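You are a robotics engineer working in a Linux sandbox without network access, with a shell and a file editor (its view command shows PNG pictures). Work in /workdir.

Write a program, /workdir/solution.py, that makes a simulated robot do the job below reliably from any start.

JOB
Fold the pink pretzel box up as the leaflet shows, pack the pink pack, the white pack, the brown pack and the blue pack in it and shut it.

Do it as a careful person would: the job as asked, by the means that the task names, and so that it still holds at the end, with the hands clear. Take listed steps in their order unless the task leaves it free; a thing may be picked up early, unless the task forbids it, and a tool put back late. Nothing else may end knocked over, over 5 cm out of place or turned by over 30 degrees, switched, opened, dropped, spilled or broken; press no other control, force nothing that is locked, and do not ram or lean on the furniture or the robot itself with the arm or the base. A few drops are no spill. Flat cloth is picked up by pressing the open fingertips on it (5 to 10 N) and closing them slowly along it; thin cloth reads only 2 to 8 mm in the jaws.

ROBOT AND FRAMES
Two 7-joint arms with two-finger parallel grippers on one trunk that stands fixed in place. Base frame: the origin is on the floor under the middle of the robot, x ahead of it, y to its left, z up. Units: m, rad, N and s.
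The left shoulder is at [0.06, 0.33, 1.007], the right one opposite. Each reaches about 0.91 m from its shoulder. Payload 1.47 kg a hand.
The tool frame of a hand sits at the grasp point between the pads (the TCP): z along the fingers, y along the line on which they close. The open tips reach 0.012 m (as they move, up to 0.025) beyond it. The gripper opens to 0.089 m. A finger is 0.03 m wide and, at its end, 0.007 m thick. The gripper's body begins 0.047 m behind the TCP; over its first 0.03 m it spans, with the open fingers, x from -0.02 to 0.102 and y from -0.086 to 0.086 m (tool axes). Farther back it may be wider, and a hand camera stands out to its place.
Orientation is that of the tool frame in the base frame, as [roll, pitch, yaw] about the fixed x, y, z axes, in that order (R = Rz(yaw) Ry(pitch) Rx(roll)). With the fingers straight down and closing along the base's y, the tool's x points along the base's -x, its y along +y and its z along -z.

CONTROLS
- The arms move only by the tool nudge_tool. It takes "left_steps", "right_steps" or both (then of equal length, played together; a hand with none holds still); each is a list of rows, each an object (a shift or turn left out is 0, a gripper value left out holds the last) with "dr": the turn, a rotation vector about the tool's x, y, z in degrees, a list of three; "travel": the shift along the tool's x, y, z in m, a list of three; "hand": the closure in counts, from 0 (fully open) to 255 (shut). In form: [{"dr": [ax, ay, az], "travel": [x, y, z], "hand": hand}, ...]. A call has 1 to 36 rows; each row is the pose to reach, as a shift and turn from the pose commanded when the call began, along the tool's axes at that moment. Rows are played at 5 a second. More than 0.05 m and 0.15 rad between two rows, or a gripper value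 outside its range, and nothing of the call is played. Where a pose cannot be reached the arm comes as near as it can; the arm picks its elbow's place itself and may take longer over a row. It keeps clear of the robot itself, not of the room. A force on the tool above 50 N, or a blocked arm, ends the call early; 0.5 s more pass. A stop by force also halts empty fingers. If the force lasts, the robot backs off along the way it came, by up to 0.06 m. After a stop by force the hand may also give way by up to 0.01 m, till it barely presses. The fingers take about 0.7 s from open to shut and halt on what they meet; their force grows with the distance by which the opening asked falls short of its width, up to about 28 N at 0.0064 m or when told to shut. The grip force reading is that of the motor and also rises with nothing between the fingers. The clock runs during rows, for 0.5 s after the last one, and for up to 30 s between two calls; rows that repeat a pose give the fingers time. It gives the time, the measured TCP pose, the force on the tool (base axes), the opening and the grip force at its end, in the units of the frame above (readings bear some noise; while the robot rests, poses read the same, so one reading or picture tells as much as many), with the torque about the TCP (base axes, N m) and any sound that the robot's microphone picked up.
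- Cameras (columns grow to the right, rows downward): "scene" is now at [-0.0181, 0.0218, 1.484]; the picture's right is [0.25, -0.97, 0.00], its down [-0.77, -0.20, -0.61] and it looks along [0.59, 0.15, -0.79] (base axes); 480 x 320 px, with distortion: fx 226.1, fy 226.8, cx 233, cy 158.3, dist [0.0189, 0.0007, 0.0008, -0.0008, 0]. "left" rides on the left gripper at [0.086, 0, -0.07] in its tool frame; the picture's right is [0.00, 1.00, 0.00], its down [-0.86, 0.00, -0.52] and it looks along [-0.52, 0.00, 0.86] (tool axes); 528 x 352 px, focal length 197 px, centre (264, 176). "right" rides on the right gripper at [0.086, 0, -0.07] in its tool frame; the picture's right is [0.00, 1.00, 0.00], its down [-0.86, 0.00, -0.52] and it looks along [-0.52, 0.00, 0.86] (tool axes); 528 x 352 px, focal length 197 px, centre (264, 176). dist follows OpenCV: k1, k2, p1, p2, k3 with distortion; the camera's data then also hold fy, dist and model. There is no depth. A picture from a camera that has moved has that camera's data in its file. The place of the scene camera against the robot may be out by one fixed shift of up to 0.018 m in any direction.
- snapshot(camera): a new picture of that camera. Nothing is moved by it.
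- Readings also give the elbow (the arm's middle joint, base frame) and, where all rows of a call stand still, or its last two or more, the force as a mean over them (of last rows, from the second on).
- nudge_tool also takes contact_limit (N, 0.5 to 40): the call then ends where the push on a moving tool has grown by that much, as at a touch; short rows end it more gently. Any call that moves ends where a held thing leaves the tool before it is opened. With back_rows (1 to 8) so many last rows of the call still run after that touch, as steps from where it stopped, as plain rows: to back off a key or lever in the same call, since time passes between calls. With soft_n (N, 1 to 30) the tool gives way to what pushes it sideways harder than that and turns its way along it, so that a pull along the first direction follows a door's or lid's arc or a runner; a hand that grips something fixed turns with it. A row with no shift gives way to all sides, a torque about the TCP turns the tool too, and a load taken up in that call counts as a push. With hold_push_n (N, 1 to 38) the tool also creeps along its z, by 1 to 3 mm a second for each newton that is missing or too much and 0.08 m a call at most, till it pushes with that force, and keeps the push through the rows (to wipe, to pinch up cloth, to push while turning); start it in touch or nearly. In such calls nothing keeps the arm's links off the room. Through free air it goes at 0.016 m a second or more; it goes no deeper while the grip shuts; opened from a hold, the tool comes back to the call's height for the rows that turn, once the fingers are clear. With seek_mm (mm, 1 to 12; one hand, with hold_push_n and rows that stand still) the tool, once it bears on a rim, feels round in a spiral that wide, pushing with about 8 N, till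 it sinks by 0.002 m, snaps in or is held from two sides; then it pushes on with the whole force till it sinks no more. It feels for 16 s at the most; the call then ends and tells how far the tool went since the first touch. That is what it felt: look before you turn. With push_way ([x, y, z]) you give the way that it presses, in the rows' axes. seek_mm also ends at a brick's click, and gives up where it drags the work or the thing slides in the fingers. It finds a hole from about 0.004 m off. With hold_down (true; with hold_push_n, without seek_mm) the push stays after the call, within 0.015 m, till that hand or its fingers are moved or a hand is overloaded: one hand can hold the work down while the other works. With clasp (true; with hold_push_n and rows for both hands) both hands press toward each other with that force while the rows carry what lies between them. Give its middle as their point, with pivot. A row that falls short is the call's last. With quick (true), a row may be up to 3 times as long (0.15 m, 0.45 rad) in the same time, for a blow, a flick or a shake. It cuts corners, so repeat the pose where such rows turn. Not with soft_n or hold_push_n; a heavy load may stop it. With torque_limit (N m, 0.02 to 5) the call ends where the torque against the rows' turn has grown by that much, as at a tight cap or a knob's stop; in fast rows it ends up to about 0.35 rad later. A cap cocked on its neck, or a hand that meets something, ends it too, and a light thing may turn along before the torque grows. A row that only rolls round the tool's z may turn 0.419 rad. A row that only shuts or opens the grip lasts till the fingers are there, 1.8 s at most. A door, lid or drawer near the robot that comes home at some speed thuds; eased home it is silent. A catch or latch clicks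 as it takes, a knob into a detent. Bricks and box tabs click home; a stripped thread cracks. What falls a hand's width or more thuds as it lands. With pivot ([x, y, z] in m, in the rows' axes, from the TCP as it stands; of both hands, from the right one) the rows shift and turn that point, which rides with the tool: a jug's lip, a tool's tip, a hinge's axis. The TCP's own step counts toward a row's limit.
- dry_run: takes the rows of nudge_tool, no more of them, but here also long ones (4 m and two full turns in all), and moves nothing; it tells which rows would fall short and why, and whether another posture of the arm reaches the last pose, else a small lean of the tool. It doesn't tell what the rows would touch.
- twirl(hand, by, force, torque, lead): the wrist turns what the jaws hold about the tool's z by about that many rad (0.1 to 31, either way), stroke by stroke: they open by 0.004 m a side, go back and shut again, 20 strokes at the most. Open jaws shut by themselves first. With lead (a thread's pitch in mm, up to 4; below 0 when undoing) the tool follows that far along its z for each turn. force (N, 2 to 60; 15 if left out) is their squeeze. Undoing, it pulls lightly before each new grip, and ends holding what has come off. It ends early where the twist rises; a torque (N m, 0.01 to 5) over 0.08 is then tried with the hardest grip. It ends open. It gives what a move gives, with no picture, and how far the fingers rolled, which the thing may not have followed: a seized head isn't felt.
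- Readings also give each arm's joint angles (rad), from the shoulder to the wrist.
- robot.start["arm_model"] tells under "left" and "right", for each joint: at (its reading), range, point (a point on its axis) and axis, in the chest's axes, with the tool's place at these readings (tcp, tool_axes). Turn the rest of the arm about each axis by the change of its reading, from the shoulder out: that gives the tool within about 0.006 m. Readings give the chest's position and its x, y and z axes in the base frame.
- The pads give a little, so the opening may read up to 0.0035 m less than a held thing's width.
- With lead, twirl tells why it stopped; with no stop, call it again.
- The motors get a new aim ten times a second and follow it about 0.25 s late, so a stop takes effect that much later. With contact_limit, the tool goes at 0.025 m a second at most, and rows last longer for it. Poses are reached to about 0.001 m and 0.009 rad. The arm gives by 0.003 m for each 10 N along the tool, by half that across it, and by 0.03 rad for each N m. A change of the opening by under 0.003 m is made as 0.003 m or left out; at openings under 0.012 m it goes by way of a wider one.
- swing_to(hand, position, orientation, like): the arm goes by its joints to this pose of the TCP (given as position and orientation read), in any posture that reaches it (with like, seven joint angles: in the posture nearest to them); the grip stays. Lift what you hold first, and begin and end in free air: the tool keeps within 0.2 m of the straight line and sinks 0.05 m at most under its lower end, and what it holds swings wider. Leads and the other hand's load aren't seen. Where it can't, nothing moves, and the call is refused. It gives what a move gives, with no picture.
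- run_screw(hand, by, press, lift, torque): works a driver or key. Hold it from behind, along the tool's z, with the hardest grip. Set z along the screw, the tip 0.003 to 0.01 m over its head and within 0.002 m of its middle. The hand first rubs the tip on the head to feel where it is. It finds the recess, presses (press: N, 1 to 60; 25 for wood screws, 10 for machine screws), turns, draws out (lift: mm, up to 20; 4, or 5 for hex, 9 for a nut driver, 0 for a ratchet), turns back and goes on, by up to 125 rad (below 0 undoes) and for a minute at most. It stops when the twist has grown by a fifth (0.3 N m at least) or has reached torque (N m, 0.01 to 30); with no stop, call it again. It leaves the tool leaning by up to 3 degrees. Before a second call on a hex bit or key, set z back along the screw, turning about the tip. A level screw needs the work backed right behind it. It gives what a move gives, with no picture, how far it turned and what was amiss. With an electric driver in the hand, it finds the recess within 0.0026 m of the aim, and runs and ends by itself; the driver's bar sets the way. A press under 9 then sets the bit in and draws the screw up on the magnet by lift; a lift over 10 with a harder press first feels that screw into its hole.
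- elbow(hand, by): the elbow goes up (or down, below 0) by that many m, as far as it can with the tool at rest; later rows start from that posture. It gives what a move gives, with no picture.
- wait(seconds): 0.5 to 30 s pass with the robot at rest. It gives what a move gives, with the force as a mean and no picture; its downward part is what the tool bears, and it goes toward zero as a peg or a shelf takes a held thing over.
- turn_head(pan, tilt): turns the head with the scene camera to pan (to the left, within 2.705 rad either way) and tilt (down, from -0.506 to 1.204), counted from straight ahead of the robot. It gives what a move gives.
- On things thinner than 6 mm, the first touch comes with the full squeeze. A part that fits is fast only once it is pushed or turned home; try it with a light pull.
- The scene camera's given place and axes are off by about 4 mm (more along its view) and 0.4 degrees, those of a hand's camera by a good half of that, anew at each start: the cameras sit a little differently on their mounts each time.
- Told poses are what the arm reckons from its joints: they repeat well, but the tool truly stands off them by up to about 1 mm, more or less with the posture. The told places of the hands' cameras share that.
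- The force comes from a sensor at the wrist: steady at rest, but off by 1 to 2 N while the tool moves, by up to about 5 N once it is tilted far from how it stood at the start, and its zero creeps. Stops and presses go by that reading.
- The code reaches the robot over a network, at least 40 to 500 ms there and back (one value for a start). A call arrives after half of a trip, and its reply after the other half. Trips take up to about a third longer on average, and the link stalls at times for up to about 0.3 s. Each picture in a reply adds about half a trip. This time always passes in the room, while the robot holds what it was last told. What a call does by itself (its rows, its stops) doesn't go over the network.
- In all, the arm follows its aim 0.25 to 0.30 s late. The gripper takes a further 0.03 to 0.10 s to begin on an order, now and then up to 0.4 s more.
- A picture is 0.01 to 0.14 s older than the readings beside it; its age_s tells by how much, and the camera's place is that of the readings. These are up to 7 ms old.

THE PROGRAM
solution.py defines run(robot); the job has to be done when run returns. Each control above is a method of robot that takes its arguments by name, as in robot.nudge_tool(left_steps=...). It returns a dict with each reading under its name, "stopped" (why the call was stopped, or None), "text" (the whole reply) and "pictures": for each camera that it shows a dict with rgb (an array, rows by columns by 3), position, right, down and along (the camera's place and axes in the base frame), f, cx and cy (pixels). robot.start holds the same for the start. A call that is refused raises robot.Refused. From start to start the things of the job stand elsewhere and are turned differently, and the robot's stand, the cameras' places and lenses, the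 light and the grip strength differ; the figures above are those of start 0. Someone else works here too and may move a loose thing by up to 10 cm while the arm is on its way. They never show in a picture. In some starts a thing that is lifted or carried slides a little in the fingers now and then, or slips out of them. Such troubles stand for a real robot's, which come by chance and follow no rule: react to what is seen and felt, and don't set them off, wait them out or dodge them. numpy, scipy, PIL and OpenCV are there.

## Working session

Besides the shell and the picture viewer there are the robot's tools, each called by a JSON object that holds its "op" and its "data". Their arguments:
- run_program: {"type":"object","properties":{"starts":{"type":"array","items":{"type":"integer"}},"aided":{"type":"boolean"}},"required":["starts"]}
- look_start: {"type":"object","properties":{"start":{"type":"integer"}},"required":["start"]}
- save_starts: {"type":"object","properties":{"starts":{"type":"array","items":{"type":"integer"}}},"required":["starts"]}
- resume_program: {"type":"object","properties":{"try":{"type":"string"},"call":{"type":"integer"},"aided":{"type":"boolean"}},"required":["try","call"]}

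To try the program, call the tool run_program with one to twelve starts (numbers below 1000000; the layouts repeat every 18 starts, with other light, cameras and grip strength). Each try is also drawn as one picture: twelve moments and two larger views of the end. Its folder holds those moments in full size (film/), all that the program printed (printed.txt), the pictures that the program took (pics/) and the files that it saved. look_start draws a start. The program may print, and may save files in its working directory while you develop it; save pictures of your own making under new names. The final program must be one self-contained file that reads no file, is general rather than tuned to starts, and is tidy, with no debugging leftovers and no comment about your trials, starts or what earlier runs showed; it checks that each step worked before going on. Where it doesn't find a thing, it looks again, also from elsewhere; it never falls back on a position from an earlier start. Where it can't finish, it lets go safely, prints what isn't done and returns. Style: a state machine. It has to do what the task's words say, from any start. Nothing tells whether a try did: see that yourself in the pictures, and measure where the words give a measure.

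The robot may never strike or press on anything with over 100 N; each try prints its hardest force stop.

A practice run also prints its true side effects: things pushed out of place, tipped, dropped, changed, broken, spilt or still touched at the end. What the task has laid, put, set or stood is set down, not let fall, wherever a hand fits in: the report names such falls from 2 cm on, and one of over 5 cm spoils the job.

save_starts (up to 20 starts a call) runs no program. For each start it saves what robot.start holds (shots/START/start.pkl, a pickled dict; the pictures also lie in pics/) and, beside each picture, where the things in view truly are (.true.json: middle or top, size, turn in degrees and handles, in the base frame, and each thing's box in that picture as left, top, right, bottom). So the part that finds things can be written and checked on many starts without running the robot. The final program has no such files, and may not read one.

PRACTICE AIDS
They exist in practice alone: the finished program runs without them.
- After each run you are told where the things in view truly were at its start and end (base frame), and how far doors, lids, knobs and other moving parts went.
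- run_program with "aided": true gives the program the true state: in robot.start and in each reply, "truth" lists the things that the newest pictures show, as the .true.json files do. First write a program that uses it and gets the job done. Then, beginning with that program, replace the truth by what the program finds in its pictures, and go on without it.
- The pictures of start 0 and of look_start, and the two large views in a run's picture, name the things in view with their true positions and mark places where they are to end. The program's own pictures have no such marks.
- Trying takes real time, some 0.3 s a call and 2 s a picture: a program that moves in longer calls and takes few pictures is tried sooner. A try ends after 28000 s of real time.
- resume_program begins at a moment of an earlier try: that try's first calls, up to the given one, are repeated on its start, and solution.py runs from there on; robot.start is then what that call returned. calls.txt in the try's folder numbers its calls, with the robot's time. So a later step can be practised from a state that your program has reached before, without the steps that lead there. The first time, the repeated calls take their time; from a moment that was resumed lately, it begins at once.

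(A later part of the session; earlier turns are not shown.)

{"op": "run_program", "data": {"starts": [2016,2017,2018,2019,2020,2021,2022,2023,2024]}}

```text
start 2016: the program ran to its end; ended at 779 s after 472 calls; force stops 0; side effects: none; picture: runs/100_start2016/film.png
truly, at the start (base frame, m): pink pretzel box middle [0.529, 0.304, 0.741], turned -11.0 degrees; pink pack middle [0.572, 0.051, 0.75], turned -117.0 degrees; pink pretzel box inside top [0.529, 0.305, 0.742], turned -11.0 degrees; white pack middle [0.582, -0.062, 0.75], turned 173.0 degrees; brown pack middle [0.721, 0.142, 0.75], turned 111.0 degrees; blue pack middle [0.457, -0.044, 0.75], turned -59.0 degrees; pink pretzel box front wall middle [0.508, 0.191, 0.741], turned to -0.0 degrees (shut 90.0, open 0.0); pink pretzel box left side middle [0.42, 0.324, 0.741], turned to -0.0 degrees (shut 90.0, open 0.0); pink pretzel box wall top middle [0.503, 0.163, 0.741], turned to -0.0 degrees (shut 90.0, open 0.0); pink pretzel box left front ear middle [0.4, 0.212, 0.741], turned to -0.0 degrees (shut 90.0, open 0.0); pink pretzel box right side middle [0.638, 0.284, 0.741], turned to -0.0 degrees (shut 90.0, open 0.0); pink pretzel box inner wall middle [0.498, 0.134, 0.741], turned to -0.0 degrees (shut 90.0, open 0.0); pink pretzel box back wall middle [0.55, 0.416, 0.741], turned to -0.0 degrees (shut 90.0, open 0.0); pink pretzel box right front ear middle [0.617, 0.172, 0.741], turned to -0.0 degrees (shut 90.0, open 0.0); pink pretzel box left back ear middle [0.442, 0.436, 0.741], turned to 0.0 degrees (shut 90.0, open 0.0); pink pretzel box right back ear middle [0.658, 0.395, 0.741], turned to 0.0 degrees (shut 90.0, open 0.0)
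truly, at the end (base frame, m): pink pretzel box middle [0.529, 0.019, 0.741], turned 20.0 degrees; pink pretzel box wall top middle [0.557, -0.061, 0.795], turned to 85.5 degrees (shut 90.0, open 0.0); pink pretzel box lid flap middle [0.555, -0.055, 0.775], turned to 88.7 degrees (shut 90.0, open 0.0); pink pretzel box front wall middle [0.558, -0.063, 0.768], turned to 89.5 degrees (shut 90.0, open 0.0); pink pretzel box inner wall middle [0.556, -0.058, 0.769], turned to 93.7 degrees (shut 90.0, open 0.0); pink pretzel box right front ear middle [0.608, -0.043, 0.768], turned to 89.6 degrees (shut 90.0, open 0.0); white tray middle [0.61, -0.24, 0.75], turned -90.0 degrees; pink pretzel box lid middle [0.527, 0.024, 0.797], turned to 91.1 degrees (shut 90.0, open 0.0); pink pretzel box right lid wing middle [0.603, 0.047, 0.775], turned to 90.9 degrees (shut 90.0, open 0.0); pink pretzel box right side middle [0.608, 0.047, 0.768], turned to 89.4 degrees (shut 90.0, open 0.0); pink pretzel box left lid wing middle [0.453, -0.006, 0.775], turned to 89.8 degrees (shut 90.0, open 0.0); pink pretzel box left side middle [0.45, -0.009, 0.768], turned to 89.4 degrees (shut 90.0, open 0.0); pink pretzel box back wall middle [0.499, 0.102, 0.768], turned to 87.8 degrees (shut 90.0, open 0.0); box leaflet middle [0.883, 0.189, 0.873], turned -89.0 degrees
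truly, parts that move: pink pretzel box front wall turns from 90 (shut) to 0 (open) degrees: -0 at the start, -0 to 96.3 on the way, 89.5 at the end; pink pretzel box left side turns from 90 (shut) to 0 (open) degrees: -0 at the start, -0 to 143.8 on the way, 89.4 at the end; pink pretzel box wall top turns from 90 (shut) to 0 (open) degrees: -0 at the start, -0.1 to 88.3 on the way, 85.5 at the end; pink pretzel box left front ear turns from 90 (shut) to 0 (open) degrees: -0 at the start, -10.2 to 165 on the way, 89.6 at the end; pink pretzel box right side turns from 90 (shut) to 0 (open) degrees: -0 at the start, -0 to 141.4 on the way, 89.4 at the end; pink pretzel box inner wall turns from 90 (shut) to 0 (open) degrees: -0 at the start, -0 to 107.9 on the way, 93.7 at the end; pink pretzel box back wall turns from 90 (shut) to 0 (open) degrees: -0 at the start, -2.9 to 90.5 on the way, 87.8 at the end; pink pretzel box right front ear turns from 90 (shut) to 0 (open) degrees: -0 at the start, -6.1 to 162.3 on the way, 89.6 at the end
Done.

start 2017: the program ran to its end; ended at 891 s after 466 calls; force stops 0; side effects: none; picture: runs/100_start2017/film.png
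truly, at the start (base frame, m): pink pretzel box middle [0.543, 0.095, 0.741], turned 38.0 degrees; pink pack middle [0.421, -0.138, 0.75], turned -95.0 degrees; pink pretzel box inside top [0.542, 0.095, 0.742], turned 38.0 degrees; white pack middle [0.395, -0.265, 0.75], turned -103.0 degrees; brown pack middle [0.649, -0.163, 0.75], turned 68.0 degrees; blue pack middle [0.591, -0.254, 0.75], turned 101.0 degrees; pink pretzel box left side middle [0.456, 0.027, 0.741], turned to -0.0 degrees (shut 90.0, open 0.0); pink pretzel box left back ear middle [0.386, 0.116, 0.741], turned to 0.0 degrees (shut 90.0, open 0.0); pink pretzel box back wall middle [0.473, 0.185, 0.741], turned to -0.0 degrees (shut 90.0, open 0.0); pink pretzel box left front ear middle [0.526, -0.063, 0.741], turned to -0.0 degrees (shut 90.0, open 0.0); pink pretzel box front wall middle [0.613, 0.004, 0.741], turned to -0.0 degrees (shut 90.0, open 0.0); pink pretzel box left lid wing middle [0.322, 0.212, 0.741], turned to 0.0 degrees (shut 90.0, open 0.0); pink pretzel box right side middle [0.63, 0.163, 0.741], turned to -0.0 degrees (shut 90.0, open 0.0); pink pretzel box lid middle [0.405, 0.272, 0.741], turned to 0.0 degrees (shut 90.0, open 0.0); pink pretzel box right back ear middle [0.56, 0.252, 0.741], turned to 0.0 degrees (shut 90.0, open 0.0); pink pretzel box wall top middle [0.631, -0.019, 0.741], turned to -0.0 degrees (shut 90.0, open 0.0)
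truly, at the end (base frame, m): pink pretzel box middle [0.432, -0.02, 0.741], turned 18.0 degrees; pink pretzel box wall top middle [0.458, -0.101, 0.795], turned to 85.6 degrees (shut 90.0, open 0.0); pink pretzel box front wall middle [0.459, -0.103, 0.768], turned to 89.5 degrees (shut 90.0, open 0.0); pink pretzel box lid flap middle [0.456, -0.095, 0.773], turned to 88.0 degrees (shut 90.0, open 0.0); pink pretzel box inner wall middle [0.457, -0.098, 0.769], turned to 93.6 degrees (shut 90.0, open 0.0); pink pretzel box right front ear middle [0.509, -0.084, 0.768], turned to 89.6 degrees (shut 90.0, open 0.0); pink pretzel box lid middle [0.43, -0.014, 0.795], turned to 91.9 degrees (shut 90.0, open 0.0); pink pretzel box right lid wing middle [0.507, 0.006, 0.774], turned to 91.5 degrees (shut 90.0, open 0.0); pink pretzel box right side middle [0.511, 0.006, 0.768], turned to 90.2 degrees (shut 90.0, open 0.0); pink pretzel box left lid wing middle [0.355, -0.043, 0.774], turned to 90.3 degrees (shut 90.0, open 0.0); pink pretzel box left side middle [0.352, -0.045, 0.768], turned to 89.5 degrees (shut 90.0, open 0.0); white tray middle [0.51, -0.44, 0.75], turned -90.0 degrees; pink pretzel box back wall middle [0.405, 0.064, 0.768], turned to 87.9 degrees (shut 90.0, open 0.0); box leaflet middle [0.867, 0.028, 0.873], turned -91.0 degrees
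truly, parts that move: pink pretzel box left side turns from 90 (shut) to 0 (open) degrees: -0 at the start, -0.3 to 143.3 on the way, 89.5 at the end; pink pretzel box left back ear turns from 90 (shut) to 0 (open) degrees: 0 at the start, -9.3 to 172 on the way, 92.5 at the end; pink pretzel box back wall turns from 90 (shut) to 0 (open) degrees: -0 at the start, -3.1 to 90.5 on the way, 87.9 at the end; pink pretzel box left front ear turns from 90 (shut) to 0 (open) degrees: -0 at the start, -9.3 to 163.3 on the way, 89.6 at the end; pink pretzel box front wall turns from 90 (shut) to 0 (open) degrees: -0 at the start, -0.1 to 95.8 on the way, 89.5 at the end; pink pretzel box left lid wing turns from 90 (shut) to 0 (open) degrees: 0 at the start, 0 to 172 on the way, 90.3 at the end; pink pretzel box right side turns from 90 (shut) to 0 (open) degrees: -0 at the start, -0 to 143.7 on the way, 90.2 at the end; pink pretzel box lid turns from 90 (shut) to 0 (open) degrees: 0 at the start, 0 to 91.9 on the way, 91.9 at the end
Done.

start 2018: the program ran to its end; ended at 794 s after 443 calls; force stops 0; side effects: none; picture: runs/100_start2018/film.png
truly, at the start (base frame, m): pink pretzel box middle [0.475, 0.174, 0.741], turned 18.0 degrees; pink pack middle [0.48, -0.075, 0.75], turned -88.0 degrees; pink pretzel box inside top [0.475, 0.176, 0.742], turned 18.0 degrees; white pack middle [0.436, -0.156, 0.75], turned -103.0 degrees; brown pack middle [0.651, -0.046, 0.75], turned -104.0 degrees; blue pack middle [0.625, -0.168, 0.75], turned -104.0 degrees; pink pretzel box back wall middle [0.44, 0.283, 0.741], turned to -0.0 degrees (shut 90.0, open 0.0); pink pretzel box left back ear middle [0.335, 0.249, 0.741], turned to 0.0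 degrees (shut 90.0, open 0.0); pink pretzel box left side middle [0.37, 0.141, 0.741], turned to -0.0 degrees (shut 90.0, open 0.0); pink pretzel box right back ear middle [0.545, 0.316, 0.741], turned to 0.0 degrees (shut 90.0, open 0.0); pink pretzel box lid middle [0.407, 0.388, 0.741], turned to -0.0 degrees (shut 90.0, open 0.0); pink pretzel box left lid wing middle [0.309, 0.361, 0.741], turned to -0.0 degrees (shut 90.0, open 0.0); pink pretzel box right side middle [0.58, 0.208, 0.741], turned to -0.0 degrees (shut 90.0, open 0.0); pink pretzel box front wall middle [0.51, 0.066, 0.741], turned to -0.0 degrees (shut 90.0, open 0.0); pink pretzel box left front ear middle [0.405, 0.032, 0.741], turned to -0.0 degrees (shut 90.0, open 0.0); pink pretzel box wall top middle [0.519, 0.038, 0.741], turned to -0.0 degrees (shut 90.0, open 0.0)
truly, at the end (base frame, m): pink pretzel box wall top middle [0.509, -0.073, 0.795], turned to 85.3 degrees (shut 90.0, open 0.0); pink pretzel box front wall middle [0.509, -0.075, 0.768], turned to 89.5 degrees (shut 90.0, open 0.0); pink pretzel box inner wall middle [0.508, -0.07, 0.769], turned to 93.9 degrees (shut 90.0, open 0.0); pink pretzel box lid middle [0.48, 0.012, 0.792], turned to 92.6 degrees (shut 90.0, open 0.0); white tray middle [0.56, -0.34, 0.75], turned -90.0 degrees; pink pretzel box right lid wing middle [0.557, 0.034, 0.77], turned to 91.0 degrees (shut 90.0, open 0.0); pink pretzel box right side middle [0.561, 0.034, 0.768], turned to 90.2 degrees (shut 90.0, open 0.0); pink pretzel box left side middle [0.402, -0.019, 0.768], turned to 89.4 degrees (shut 90.0, open 0.0); pink pretzel box back wall middle [0.454, 0.091, 0.768], turned to 89.6 degrees (shut 90.0, open 0.0); box leaflet middle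 [0.862, 0.087, 0.873], turned -75.0 degrees
truly, parts that move: pink pretzel box back wall turns from 90 (shut) to 0 (open) degrees: -0 at the start, -2.5 to 90.5 on the way, 89.6 at the end; pink pretzel box left back ear turns from 90 (shut) to 0 (open) degrees: 0 at the start, -12.4 to 172 on the way, 90.9 at the end; pink pretzel box left side turns from 90 (shut) to 0 (open) degrees: -0 at the start, -0 to 144.9 on the way, 89.4 at the end; pink pretzel box right back ear turns from 90 (shut) to 0 (open) degrees: 0 at the start, -10.6 to 172 on the way, 91.1 at the end; pink pretzel box lid turns from 90 (shut) to 0 (open) degrees: -0 at the start, -0 to 92.6 on the way, 92.6 at the end; pink pretzel box left lid wing turns from 90 (shut) to 0 (open) degrees: -0 at the start, -0 to 172 on the way, 90.1 at the end; pink pretzel box right side turns from 90 (shut) to 0 (open) degrees: -0 at the start, -0 to 144.1 on the way, 90.2 at the end; pink pretzel box front wall turns from 90 (shut) to 0 (open) degrees: -0 at the start, -0 to 96.1 on the way, 89.5 at the end
Done.

start 2019: the program ran to its end; ended at 746 s after 432 calls; force stops 0; side effects: none; picture: runs/100_start2019/film.png
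truly, at the start (base frame, m): pink pretzel box middle [0.634, 0.12, 0.741], turned -27.0 degrees; pink pack middle [0.531, -0.15, 0.75], turned -164.0 degrees; pink pretzel box inside top [0.634, 0.121, 0.742], turned -27.0 degrees; white pack middle [0.539, -0.263, 0.75], turned -175.0 degrees; brown pack middle [0.728, -0.155, 0.75], turned -79.0 degrees; blue pack middle [0.699, -0.234, 0.75], turned -96.0 degrees; pink pretzel box left front ear middle [0.484, 0.068, 0.741], turned to -0.0 degrees (shut 90.0, open 0.0); pink pretzel box left side middle [0.535, 0.17, 0.741], turned to -0.0 degrees (shut 90.0, open 0.0); pink pretzel box wall top middle [0.569, -0.008, 0.741], turned to -0.0 degrees (shut 90.0, open 0.0); pink pretzel box front wall middle [0.582, 0.018, 0.741], turned to -0.0 degrees (shut 90.0, open 0.0); pink pretzel box inner wall middle [0.556, -0.034, 0.741], turned to -0.0 degrees (shut 90.0, open 0.0); pink pretzel box left back ear middle [0.587, 0.271, 0.741], turned to 0.0 degrees (shut 90.0, open 0.0)
truly, at the end (base frame, m): pink pretzel box middle [0.581, 0.02, 0.741], turned 18.0 degrees; pink pretzel box wall top middle [0.607, -0.061, 0.795], turned to 85.7 degrees (shut 90.0, open 0.0); pink pretzel box lid flap middle [0.605, -0.055, 0.775], turned to 88.6 degrees (shut 90.0, open 0.0); pink pretzel box front wall middle [0.607, -0.063, 0.768], turned to 89.5 degrees (shut 90.0, open 0.0); pink pretzel box inner wall middle [0.606, -0.058, 0.769], turned to 93.5 degrees (shut 90.0, open 0.0); pink pretzel box lid middle [0.579, 0.026, 0.797], turned to 91.1 degrees (shut 90.0, open 0.0); pink pretzel box right lid wing middle [0.657, 0.046, 0.775], turned to 89.5 degrees (shut 90.0, open 0.0); pink pretzel box right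 side middle [0.66, 0.046, 0.768], turned to 90.6 degrees (shut 90.0, open 0.0); pink pretzel box left lid wing middle [0.504, -0.003, 0.775], turned to 89.9 degrees (shut 90.0, open 0.0); pink pretzel box left side middle [0.501, -0.005, 0.768], turned to 89.4 degrees (shut 90.0, open 0.0); pink pretzel box back wall middle [0.554, 0.104, 0.768], turned to 87.7 degrees (shut 90.0, open 0.0); white tray middle [0.66, -0.44, 0.75], turned -90.0 degrees; box leaflet middle [0.94, 0.03, 0.873], turned -103.0 degrees; fountain auger middle [0.78, 0.52, 0.815], turned -90.0 degrees; small fountain tier middle [0.675, 0.57, 0.753], turned -90.0 degrees; green party fork middle [0.78, 0.571, 0.799], turned -90.0 degrees
truly, parts that move: pink pretzel box left front ear turns from 90 (shut) to 0 (open) degrees: -0 at the start, -9.3 to 164.2 on the way, 89.6 at the end; pink pretzel box left side turns from 90 (shut) to 0 (open) degrees: -0 at the start, -0 to 143.4 on the way, 89.4 at the end; pink pretzel box wall top turns from 90 (shut) to 0 (open) degrees: -0 at the start, -0.1 to 88.3 on the way, 85.7 at the end; pink pretzel box front wall turns from 90 (shut) to 0 (open) degrees: -0 at the start, -0 to 96.5 on the way, 89.5 at the end; pink pretzel box inner wall turns from 90 (shut) to 0 (open) degrees: -0 at the start, -0 to 110.2 on the way, 93.5 at the end; pink pretzel box left back ear turns from 90 (shut) to 0 (open) degrees: 0 at the start, -9.3 to 172 on the way, 90.4 at the end; pink pretzel box left lid wing turns from 90 (shut) to 0 (open) degrees: 0 at the start, 0 to 172 on the way, 89.9 at the end; pink pretzel box back wall turns from 90 (shut) to 0 (open) degrees: -0 at the start, -1.9 to 90.5 on the way, 87.7 at the end
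Done.

start 2020: the program ran to its end; ended at 778 s after 452 calls; force stops 0; side effects: none; picture: runs/100_start2020/film.png
truly, at the start (base frame, m): pink pretzel box middle [0.502, 0.188, 0.741], turned -10.0 degrees; pink pack middle [0.423, -0.148, 0.75], turned 108.0 degrees; pink pretzel box inside top [0.502, 0.19, 0.742], turned -10.0 degrees; white pack middle [0.672, -0.209, 0.75], turned -157.0 degrees; brown pack middle [0.612, -0.057, 0.75], turned -7.0 degrees; blue pack middle [0.563, -0.175, 0.75], turned -71.0 degrees; pink pretzel box left side middle [0.393, 0.208, 0.741], turned to -0.0 degrees (shut 90.0, open 0.0); pink pretzel box left front ear middle [0.373, 0.096, 0.741], turned to -0.0 degrees (shut 90.0, open 0.0); pink pretzel box front wall middle [0.482, 0.076, 0.741], turned to -0.0 degrees (shut 90.0, open 0.0); pink pretzel box wall top middle [0.476, 0.047, 0.741], turned to -0.0 degrees (shut 90.0, open 0.0); pink pretzel box inner wall middle [0.471, 0.019, 0.741], turned to -0.0 degrees (shut 90.0, open 0.0); pink pretzel box left back ear middle [0.414, 0.32, 0.741], turned to 0.0 degrees (shut 90.0, open 0.0); pink pretzel box back wall middle [0.523, 0.301, 0.741], turned to -0.0 degrees (shut 90.0, open 0.0); pink pretzel box right side middle [0.611, 0.168, 0.741], turned to -0.0 degrees (shut 90.0, open 0.0); pink pretzel box right front ear middle [0.59, 0.056, 0.741], turned to -0.0 degrees (shut 90.0, open 0.0); pink pretzel box right back ear middle [0.631, 0.28, 0.741], turned to 0.0 degrees (shut 90.0, open 0.0)
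truly, at the end (base frame, m): pink pretzel box wall top middle [0.459, -0.103, 0.795], turned to 85.4 degrees (shut 90.0, open 0.0); pink pretzel box front wall middle [0.459, -0.105, 0.768], turned to 89.5 degrees (shut 90.0, open 0.0); pink pretzel box lid flap middle [0.457, -0.097, 0.772], turned to 88.1 degrees (shut 90.0, open 0.0); pink pretzel box inner wall middle [0.458, -0.1, 0.769], turned to 93.8 degrees (shut 90.0, open 0.0); pink pretzel box right front ear middle [0.511, -0.086, 0.768], turned to 89.6 degrees (shut 90.0, open 0.0); white tray middle [0.51, -0.34, 0.75], turned -90.0 degrees; pink pretzel box lid middle [0.432, -0.016, 0.795], turned to 91.8 degrees (shut 90.0, open 0.0); pink pretzel box right lid wing middle [0.51, 0.004, 0.774], turned to 90.1 degrees (shut 90.0, open 0.0); pink pretzel box right side middle [0.514, 0.003, 0.768], turned to 89.5 degrees (shut 90.0, open 0.0); pink pretzel box left lid wing middle [0.357, -0.043, 0.774], turned to 90.0 degrees (shut 90.0, open 0.0); pink pretzel box left side middle [0.354, -0.046, 0.768], turned to 89.4 degrees (shut 90.0, open 0.0); pink pretzel box back wall middle [0.408, 0.063, 0.768], turned to 88.1 degrees (shut 90.0, open 0.0)
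truly, parts that move: pink pretzel box left side turns from 90 (shut) to 0 (open) degrees: -0 at the start, -0 to 143.7 on the way, 89.4 at the end; pink pretzel box left front ear turns from 90 (shut) to 0 (open) degrees: -0 at the start, -10.1 to 164.2 on the way, 89.6 at the end; pink pretzel box front wall turns from 90 (shut) to 0 (open) degrees: -0 at the start, -0 to 96.4 on the way, 89.5 at the end; pink pretzel box wall top turns from 90 (shut) to 0 (open) degrees: -0 at the start, -0 to 88.3 on the way, 85.4 at the end; pink pretzel box inner wall turns from 90 (shut) to 0 (open) degrees: -0 at the start, -0 to 109.8 on the way, 93.8 at the end; pink pretzel box left back ear turns from 90 (shut) to 0 (open) degrees: 0 at the start, -10 to 172 on the way, 90.7 at the end; pink pretzel box back wall turns from 90 (shut) to 0 (open) degrees: -0 at the start, -3 to 90.5 on the way, 88.1 at the end; pink pretzel box right side turns from 90 (shut) to 0 (open) degrees: -0 at the start, -0 to 143.2 on the way, 89.5 at the end
Done.

start 2021: the program ran to its end; ended at 817 s after 457 calls; force stops 0; side effects: none; picture: runs/100_start2021/film.png
truly, at the start (base frame, m): pink pretzel box middle [0.558, 0.169, 0.741], turned -6.0 degrees; pink pack middle [0.46, -0.017, 0.752], turned 82.0 degrees; pink pretzel box inside top [0.558, 0.17, 0.742], turned -6.0 degrees; white pack middle [0.556, -0.144, 0.75], turned -37.0 degrees; brown pack middle [0.683, -0.051, 0.75], turned -103.0 degrees; blue pack middle [0.785, -0.077, 0.75], turned -50.0 degrees; pink pretzel box left side middle [0.448, 0.181, 0.741], turned to 0.0 degrees (shut 90.0, open 0.0); white tray middle [0.61, -0.34, 0.75], turned -90.0 degrees; pink pretzel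 box left back ear middle [0.46, 0.293, 0.741], turned to 0.0 degrees (shut 90.0, open 0.0); pink pretzel box inner wall middle [0.54, -0.002, 0.741], turned to -0.0 degrees (shut 90.0, open 0.0); pink pretzel box left front ear middle [0.436, 0.067, 0.741], turned to 0.0 degrees (shut 90.0, open 0.0); pink pretzel box back wall middle [0.569, 0.283, 0.741], turned to 0.0 degrees (shut 90.0, open 0.0); pink pretzel box wall top middle [0.543, 0.026, 0.741], turned to -0.0 degrees (shut 90.0, open 0.0); pink pretzel box left lid wing middle [0.48, 0.407, 0.741], turned to 0.0 degrees (shut 90.0, open 0.0); pink pretzel box front wall middle [0.546, 0.056, 0.741], turned to -0.0 degrees (shut 90.0, open 0.0); pink pretzel box lid middle [0.581, 0.393, 0.741], turned to -0.0 degrees (shut 90.0, open 0.0)
truly, at the end (base frame, m): pink pretzel box middle [0.529, 0.018, 0.741], turned 18.0 degrees; pink pretzel box wall top middle [0.555, -0.063, 0.795], turned to 85.6 degrees (shut 90.0, open 0.0); pink pretzel box front wall middle [0.556, -0.066, 0.768], turned to 89.5 degrees (shut 90.0, open 0.0); pink pretzel box lid flap middle [0.553, -0.057, 0.773], turned to 88.3 degrees (shut 90.0, open 0.0); pink pretzel box inner wall middle [0.554, -0.061, 0.769], turned to 93.6 degrees (shut 90.0, open 0.0); pink pretzel box lid middle [0.527, 0.023, 0.796], turned to 91.5 degrees (shut 90.0, open 0.0); white tray middle [0.609, -0.336, 0.75], turned -91.0 degrees; pink pretzel box right lid wing middle [0.604, 0.043, 0.774], turned to 91.2 degrees (shut 90.0, open 0.0); pink pretzel box right side middle [0.608, 0.043, 0.768], turned to 90.3 degrees (shut 90.0, open 0.0); pink pretzel box left lid wing middle [0.452, -0.005, 0.774], turned to 90.1 degrees (shut 90.0,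 open 0.0); pink pretzel box left side middle [0.449, -0.008, 0.768], turned to 89.5 degrees (shut 90.0, open 0.0); pink pretzel box back wall middle [0.502, 0.101, 0.768], turned to 88.0 degrees (shut 90.0, open 0.0)
truly, parts that move: pink pretzel box left side turns from 90 (shut) to 0 (open) degrees: 0 at the start, 0 to 144.2 on the way, 89.5 at the end; pink pretzel box left back ear turns from 90 (shut) to 0 (open) degrees: 0 at the start, -11 to 172 on the way, 93.1 at the end; pink pretzel box inner wall turns from 90 (shut) to 0 (open) degrees: -0 at the start, -0 to 108 on the way, 93.6 at the end; pink pretzel box left front ear turns from 90 (shut) to 0 (open) degrees: 0 at the start, -11 to 164 on the way, 89.6 at the end; pink pretzel box back wall turns from 90 (shut) to 0 (open) degrees: 0 at the start, -1.7 to 90.5 on the way, 88 at the end; pink pretzel box wall top turns from 90 (shut) to 0 (open) degrees: -0 at the start, -0 to 88.4 on the way, 85.6 at the end; pink pretzel box left lid wing turns from 90 (shut) to 0 (open) degrees: 0 at the start, -0.4 to 172 on the way, 90.1 at the end; pink pretzel box front wall turns from 90 (shut) to 0 (open) degrees: -0 at the start, -0 to 96.2 on the way, 89.5 at the end
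Done.

start 2022: the program ran to its end; ended at 832 s after 486 calls; force stops 0; side effects: none; picture: runs/100_start2022/film.png
truly, at the start (base frame, m): pink pretzel box middle [0.459, 0.251, 0.741], turned 15.0 degrees; pink pack middle [0.372, 0.011, 0.75], turned -150.0 degrees; pink pretzel box inside top [0.459, 0.252, 0.742], turned 15.0 degrees; white pack middle [0.387, -0.109, 0.75], turned -71.0 degrees; brown pack middle [0.482, -0.025, 0.75], turned -97.0 degrees; blue pack middle [0.652, -0.03, 0.75], turned 96.0 degrees; pink pretzel box back wall middle [0.43, 0.362, 0.741], turned to -0.0 degrees (shut 90.0, open 0.0); pink pretzel box right side middle [0.566, 0.279, 0.741], turned to -0.0 degrees (shut 90.0, open 0.0); pink pretzel box left side middle [0.352, 0.223, 0.741], turned to -0.0 degrees (shut 90.0, open 0.0); pink pretzel box right back ear middle [0.537, 0.389, 0.741], turned to 0.0 degrees (shut 90.0, open 0.0); pink pretzel box left back ear middle [0.324, 0.333, 0.741], turned to 0.0 degrees (shut 90.0, open 0.0); pink pretzel box front wall middle [0.488, 0.141, 0.741], turned to -0.0 degrees (shut 90.0, open 0.0); white tray middle [0.51, -0.29, 0.75], turned -90.0 degrees; pink pretzel box wall top middle [0.496, 0.112, 0.741], turned to -0.0 degrees (shut 90.0, open 0.0); pink pretzel box right front ear middle [0.595, 0.169, 0.741], turned to -0.0 degrees (shut 90.0, open 0.0); pink pretzel box left front ear middle [0.381, 0.113, 0.741], turned to -0.0 degrees (shut 90.0, open 0.0)
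truly, at the end (base frame, m): pink pretzel box middle [0.432, -0.017, 0.741], turned 18.0 degrees; pink pretzel box wall top middle [0.458, -0.098, 0.795], turned to 85.8 degrees (shut 90.0, open 0.0); pink pretzel box front wall middle [0.459, -0.1, 0.768], turned to 89.5 degrees (shut 90.0, open 0.0); pink pretzel box lid flap middle [0.456, -0.092, 0.773], turned to 88.1 degrees (shut 90.0, open 0.0); pink pretzel box inner wall middle [0.457, -0.096, 0.769], turned to 93.4 degrees (shut 90.0, open 0.0); pink pretzel box right front ear middle [0.51, -0.081, 0.768], turned to 89.6 degrees (shut 90.0, open 0.0); white tray middle [0.51, -0.29, 0.75], turned -90.0 degrees; pink pretzel box lid middle [0.43, -0.012, 0.795], turned to 91.8 degrees (shut 90.0, open 0.0); pink pretzel box right lid wing middle [0.508, 0.009, 0.774], turned to 90.0 degrees (shut 90.0, open 0.0); pink pretzel box right side middle [0.512, 0.008, 0.768], turned to 89.6 degrees (shut 90.0, open 0.0); pink pretzel box left lid wing middle [0.355, -0.04, 0.774], turned to 89.3 degrees (shut 90.0, open 0.0); pink pretzel box left side middle [0.352, -0.043, 0.768], turned to 89.5 degrees (shut 90.0, open 0.0); pink pretzel box back wall middle [0.405, 0.067, 0.768], turned to 87.9 degrees (shut 90.0, open 0.0)
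truly, parts that move: pink pretzel box back wall turns from 90 (shut) to 0 (open) degrees: -0 at the start, -2.6 to 90.5 on the way, 87.9 at the end; pink pretzel box right side turns from 90 (shut) to 0 (open) degrees: -0 at the start, -0 to 142.8 on the way, 89.6 at the end; pink pretzel box left side turns from 90 (shut) to 0 (open) degrees: -0 at the start, -0 to 144.3 on the way, 89.5 at the end; pink pretzel box right back ear turns from 90 (shut) to 0 (open) degrees: 0 at the start, -8.1 to 172 on the way, 90.3 at the end; pink pretzel box left back ear turns from 90 (shut) to 0 (open) degrees: 0 at the start, -10.9 to 172 on the way, 92.3 at the end; pink pretzel box front wall turns from 90 (shut) to 0 (open) degrees: -0 at the start, -0 to 96.1 on the way, 89.5 at the end; pink pretzel box wall top turns from 90 (shut) to 0 (open) degrees: -0 at the start, -0.1 to 88.4 on the way, 85.8 at the end; pink pretzel box right front ear turns from 90 (shut) to 0 (open) degrees: -0 at the start, -8.2 to 162.6 on the way, 89.6 at the end
Done.

start 2023: the program ran to its end; ended at 783 s after 441 calls; force stops 0; side effects: none; picture: runs/100_start2023/film.png
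truly, at the start (base frame, m): pink pretzel box middle [0.465, 0.055, 0.741], turned 6.0 degrees; pink pack middle [0.476, -0.217, 0.75], turned -96.0 degrees; pink pretzel box inside top [0.465, 0.056, 0.742], turned 6.0 degrees; white pack middle [0.384, -0.175, 0.75], turned 12.0 degrees; brown pack middle [0.593, -0.194, 0.75], turned 177.0 degrees; blue pack middle [0.692, -0.147, 0.75], turned -115.0 degrees; white tray middle [0.56, -0.44, 0.75], turned -90.0 degrees; pink pretzel box left side middle [0.355, 0.044, 0.741], turned to -0.0 degrees (shut 90.0, open 0.0); pink pretzel box left back ear middle [0.344, 0.157, 0.741], turned to 0.0 degrees (shut 90.0, open 0.0); pink pretzel box back wall middle [0.454, 0.169, 0.741], turned to -0.0 degrees (shut 90.0, open 0.0); pink pretzel box left front ear middle [0.366, -0.069, 0.741], turned to 0.0 degrees (shut 90.0, open 0.0); pink pretzel box front wall middle [0.476, -0.059, 0.741], turned to -0.0 degrees (shut 90.0, open 0.0); pink pretzel box inner wall middle [0.481, -0.117, 0.741], turned to -0.0 degrees (shut 90.0, open 0.0); pink pretzel box wall top middle [0.479, -0.088, 0.741], turned to -0.0 degrees (shut 90.0, open 0.0); pink pretzel box right side middle [0.575, 0.066, 0.741], turned to 0.0 degrees (shut 90.0, open 0.0); pink pretzel box right back ear middle [0.564, 0.178, 0.741], turned to 0.0 degrees (shut 90.0, open 0.0)
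truly, at the end (base frame, m): pink pretzel box middle [0.486, 0.005, 0.741], turned 18.0 degrees; pink pretzel box wall top middle [0.512, -0.076, 0.795], turned to 85.6 degrees (shut 90.0, open 0.0); pink pretzel box front wall middle [0.513, -0.078, 0.768], turned to 89.5 degrees (shut 90.0, open 0.0); pink pretzel box lid flap middle [0.51, -0.07, 0.772], turned to 87.9 degrees (shut 90.0, open 0.0); pink pretzel box inner wall middle [0.511, -0.073, 0.769], turned to 93.6 degrees (shut 90.0, open 0.0); pink pretzel box lid middle [0.484, 0.01, 0.795], turned to 92.0 degrees (shut 90.0, open 0.0); pink pretzel box right lid wing middle [0.561, 0.031, 0.774], turned to 90.8 degrees (shut 90.0, open 0.0); pink pretzel box right side middle [0.565, 0.031, 0.768], turned to 90.4 degrees (shut 90.0, open 0.0); pink pretzel box left lid wing middle [0.409, -0.018, 0.774], turned to 89.9 degrees (shut 90.0, open 0.0); pink pretzel box left side middle [0.406, -0.021, 0.768], turned to 89.5 degrees (shut 90.0, open 0.0); pink pretzel box back wall middle [0.458, 0.089, 0.768], turned to 87.9 degrees (shut 90.0, open 0.0); white tray middle [0.56, -0.44, 0.75], turned -90.0 degrees; box leaflet middle [0.847, 0.154, 0.873], turned -80.0 degrees; small fountain tier middle [0.575, 0.57, 0.753], turned -90.0 degrees
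truly, parts that move: pink pretzel box left side turns from 90 (shut) to 0 (open) degrees: -0 at the start, -0 to 144.4 on the way, 89.5 at the end; pink pretzel box left back ear turns from 90 (shut) to 0 (open) degrees: 0 at the start, -11.6 to 172 on the way, 93.2 at the end; pink pretzel box back wall turns from 90 (shut) to 0 (open) degrees: -0 at the start, -2.7 to 90.5 on the way, 87.9 at the end; pink pretzel box left front ear turns from 90 (shut) to 0 (open) degrees: 0 at the start, -11.6 to 163.5 on the way, 89.6 at the end; pink pretzel box front wall turns from 90 (shut) to 0 (open) degrees: -0 at the start, -0 to 95.9 on the way, 89.5 at the end; pink pretzel box inner wall turns from 90 (shut) to 0 (open) degrees: -0 at the start, -0 to 108.9 on the way, 93.6 at the end; pink pretzel box wall top turns from 90 (shut) to 0 (open) degrees: -0 at the start, -0.1 to 88.3 on the way, 85.6 at the end; pink pretzel box right side turns from 90 (shut) to 0 (open) degrees: 0 at the start, 0 to 142.8 on the way, 90.4 at the end
Done.

start 2024: the program ran to its end; ended at 816 s after 495 calls; force stops 0; side effects: none; picture: runs/100_start2024/film.png
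truly, at the start (base frame, m): pink pretzel box middle [0.536, 0.234, 0.741], turned 0.0 degrees; pink pack middle [0.474, -0.059, 0.75], turned -180.0 degrees; pink pretzel box inside top [0.536, 0.235, 0.742], turned 0.0 degrees; white pack middle [0.383, -0.072, 0.75], turned 120.0 degrees; brown pack middle [0.671, -0.03, 0.75], turned 159.0 degrees; blue pack middle [0.574, -0.084, 0.75], turned 92.0 degrees; pink pretzel box inner wall middle [0.535, 0.062, 0.741], turned to -0.0 degrees (shut 90.0, open 0.0); white tray middle [0.51, -0.29, 0.75], turned -90.0 degrees; pink pretzel box wall top middle [0.536, 0.091, 0.741], turned to -0.0 degrees (shut 90.0, open 0.0); pink pretzel box left front ear middle [0.425, 0.121, 0.741], turned to -0.0 degrees (shut 90.0, open 0.0); pink pretzel box front wall middle [0.536, 0.12, 0.741], turned to -0.0 degrees (shut 90.0, open 0.0); pink pretzel box left side middle [0.426, 0.235, 0.741], turned to -0.0 degrees (shut 90.0, open 0.0); pink pretzel box left back ear middle [0.427, 0.348, 0.741], turned to 0.0 degrees (shut 90.0, open 0.0); pink pretzel box right front ear middle [0.646, 0.12, 0.741], turned to -0.0 degrees (shut 90.0, open 0.0); pink pretzel box back wall middle [0.537, 0.348, 0.741], turned to -0.0 degrees (shut 90.0, open 0.0); pink pretzel box left lid wing middle [0.436, 0.463, 0.741], turned to 0.0 degrees (shut 90.0, open 0.0)
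truly, at the end (base frame, m): pink pretzel box middle [0.431, -0.019, 0.741], turned 18.0 degrees; pink pretzel box wall top middle [0.458, -0.1, 0.795], turned to 85.7 degrees (shut 90.0, open 0.0); pink pretzel box front wall middle [0.458, -0.102, 0.768], turned to 89.5 degrees (shut 90.0, open 0.0); pink pretzel box lid flap middle [0.456, -0.094, 0.774], turned to 88.2 degrees (shut 90.0, open 0.0); pink pretzel box inner wall middle [0.457, -0.097, 0.769], turned to 93.5 degrees (shut 90.0, open 0.0); pink pretzel box right front ear middle [0.509, -0.082, 0.768], turned to 89.6 degrees (shut 90.0, open 0.0); white tray middle [0.51, -0.29, 0.75], turned -90.0 degrees; pink pretzel box lid middle [0.429, -0.013, 0.796], turned to 91.6 degrees (shut 90.0, open 0.0); pink pretzel box right lid wing middle [0.506, 0.008, 0.775], turned to 89.9 degrees (shut 90.0, open 0.0); pink pretzel box right side middle [0.511, 0.007, 0.768], turned to 89.4 degrees (shut 90.0, open 0.0); pink pretzel box left lid wing middle [0.354, -0.042, 0.775], turned to 89.0 degrees (shut 90.0, open 0.0); pink pretzel box left side middle [0.351, -0.045, 0.768], turned to 89.4 degrees (shut 90.0, open 0.0); pink pretzel box back wall middle [0.403, 0.065, 0.768], turned to 87.7 degrees (shut 90.0, open 0.0)
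truly, parts that move: pink pretzel box inner wall turns from 90 (shut) to 0 (open) degrees: -0 at the start, -0 to 108.1 on the way, 93.5 at the end; pink pretzel box wall top turns from 90 (shut) to 0 (open) degrees: -0 at the start, -0.1 to 88.3 on the way, 85.7 at the end; pink pretzel box left front ear turns from 90 (shut) to 0 (open) degrees: -0 at the start, -10.4 to 163.7 on the way, 89.6 at the end; pink pretzel box front wall turns from 90 (shut) to 0 (open) degrees: -0 at the start, -0 to 95.9 on the way, 89.5 at the end; pink pretzel box left side turns from 90 (shut) to 0 (open) degrees: -0 at the start, -0 to 143.8 on the way, 89.4 at the end; pink pretzel box left back ear turns from 90 (shut) to 0 (open) degrees: 0 at the start, -10.4 to 172 on the way, 90.1 at the end; pink pretzel box right front ear turns from 90 (shut) to 0 (open) degrees: -0 at the start, -8.9 to 161.9 on the way, 89.6 at the end; pink pretzel box back wall turns from 90 (shut) to 0 (open) degrees: -0 at the start, -2.4 to 90.5 on the way, 87.7 at the end
fill: the right hand lost what it held
Done.
```

```bash
cd /workdir && cmp solution.py dev/bak2/solution_100.py && ls runs | tail -12 && ls runs/100_start2024 runs/100_start2024/film && ls runs/100_start2024/pics | grep png | tail -14 && cat dev/v.py
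```

```text
099_start1018
099_start1024
099_start1025
100_start2016
100_start2017
100_start2018
100_start2019
100_start2020
100_start2021
100_start2022
100_start2023
100_start2024
runs/100_start2024:
calls.txt
film
film.png
pics
printed.txt
solution.py

runs/100_start2024/film:
00_0s.png
01_35s.png
02_62s.png
03_104s.png
04_150s.png
05_189s.png
06_274s.png
07_342s.png
08_470s.png
09_651s.png
10_722s.png
11_816s.png
474_right.png
476_right.png
485_left.png
489_right.png
495_right.png
498_right.png
500_right.png
508_left.png
513_right.png
514_left.png
518_left.png
521_left.png
545_left.png
547_right.png
import sys
exec(open('/workdir/dev/vt.py').read())
A=load(sys.argv[1]); ims=[A[int(i)]['rgb'][...,::-1] for i in sys.argv[2:]]
while len(ims)%3: ims.append(ims[0]*0)
cv2.imwrite('/tmp/a.png',np.vstack([np.hstack(ims[i:i+3]) for i in range(0,len(ims),3)]))
```

View /workdir/runs/100_start2024/film.png

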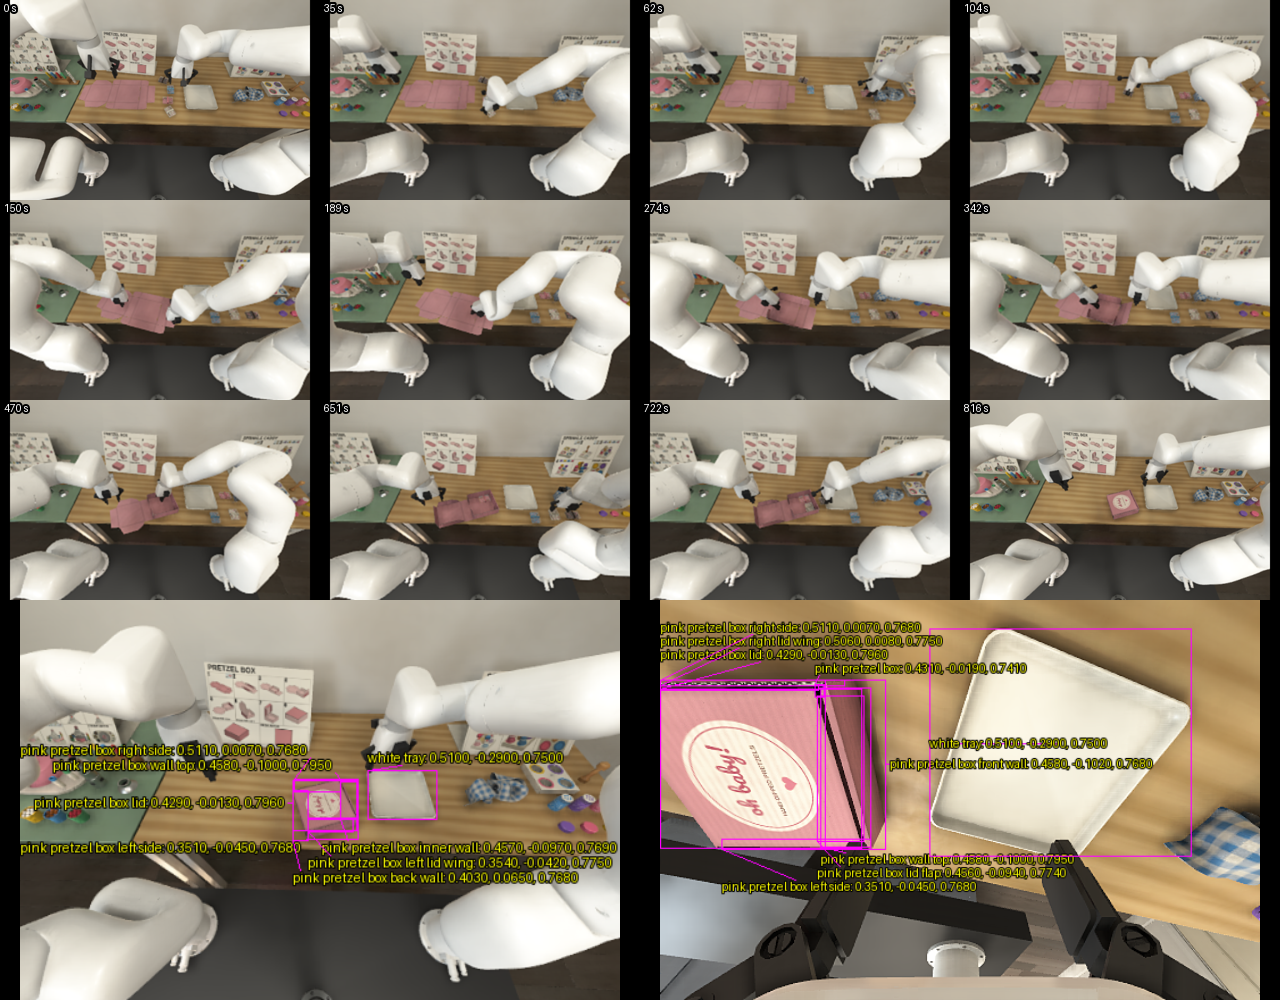

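```bash
cd /workdir && cat > dev/endsheet.py <<'E'
import sys,glob,cv2,numpy as np
tiles=[]
for d in sorted(glob.glob(f'/workdir/runs/{sys.argv[1]}_start*')):
    r=sorted(glob.glob(d+'/pics/*_right.png'))
    pair=[cv2.resize(cv2.imread(f),(330,220),interpolation=cv2.INTER_AREA) for f in (r[-2],r[-1])]
    t=np.hstack(pair); cv2.putText(t,d.split('start')[1],(4,18),0,0.6,(0,255,255),2); tiles.append(t)
while len(tiles)%3: tiles.append(tiles[0]*0)
cv2.imwrite('/tmp/end.png',np.vstack([np.hstack(tiles[i:i+3]) for i in range(0,len(tiles),3)]))
E
python3 dev/endsheet.py 100
```

```text
(no output)
```

View /tmp/end.png

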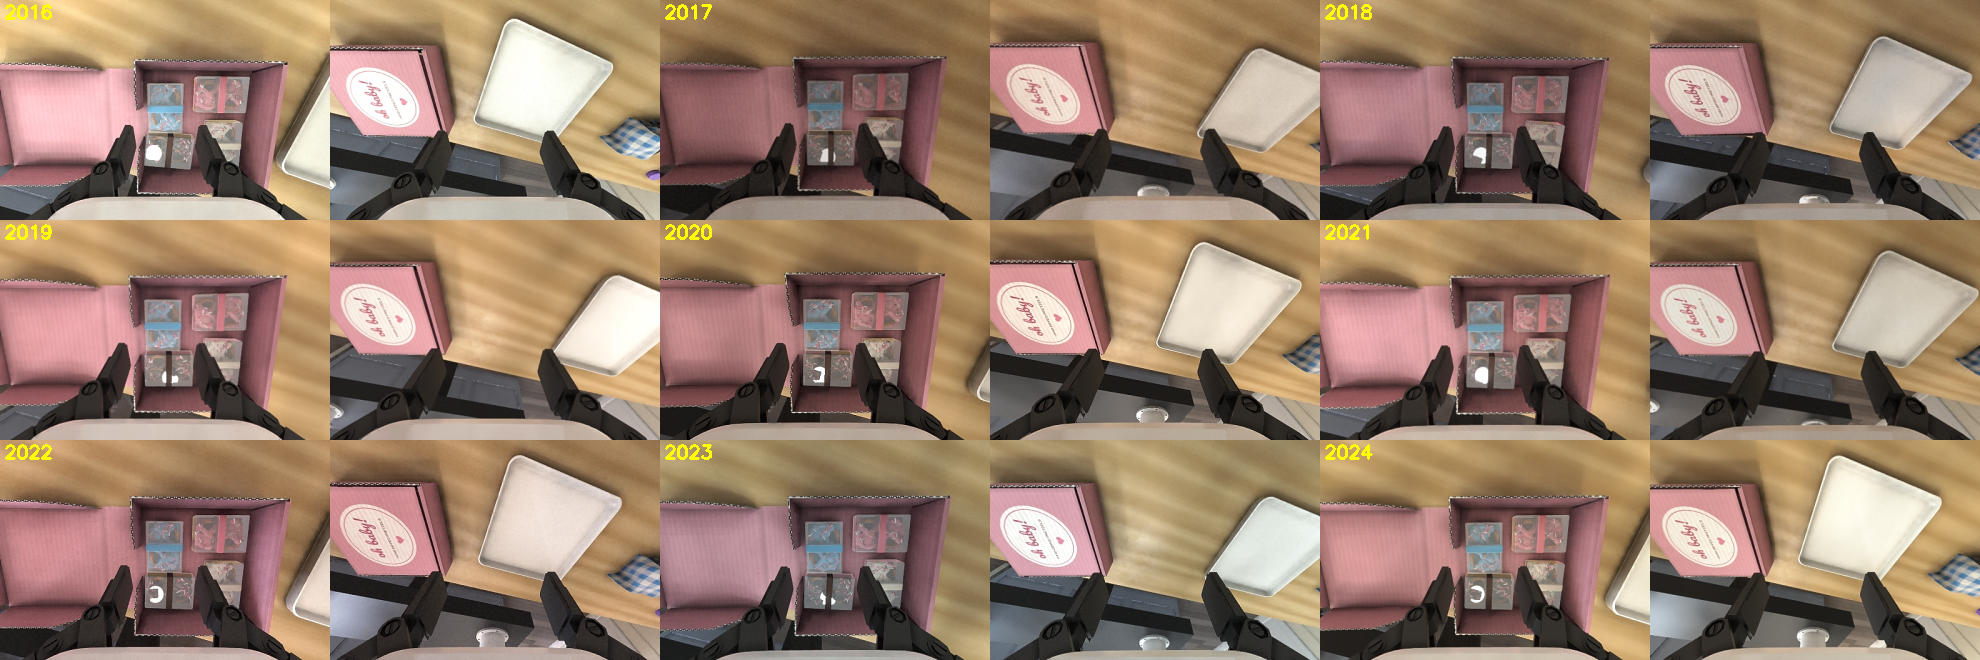

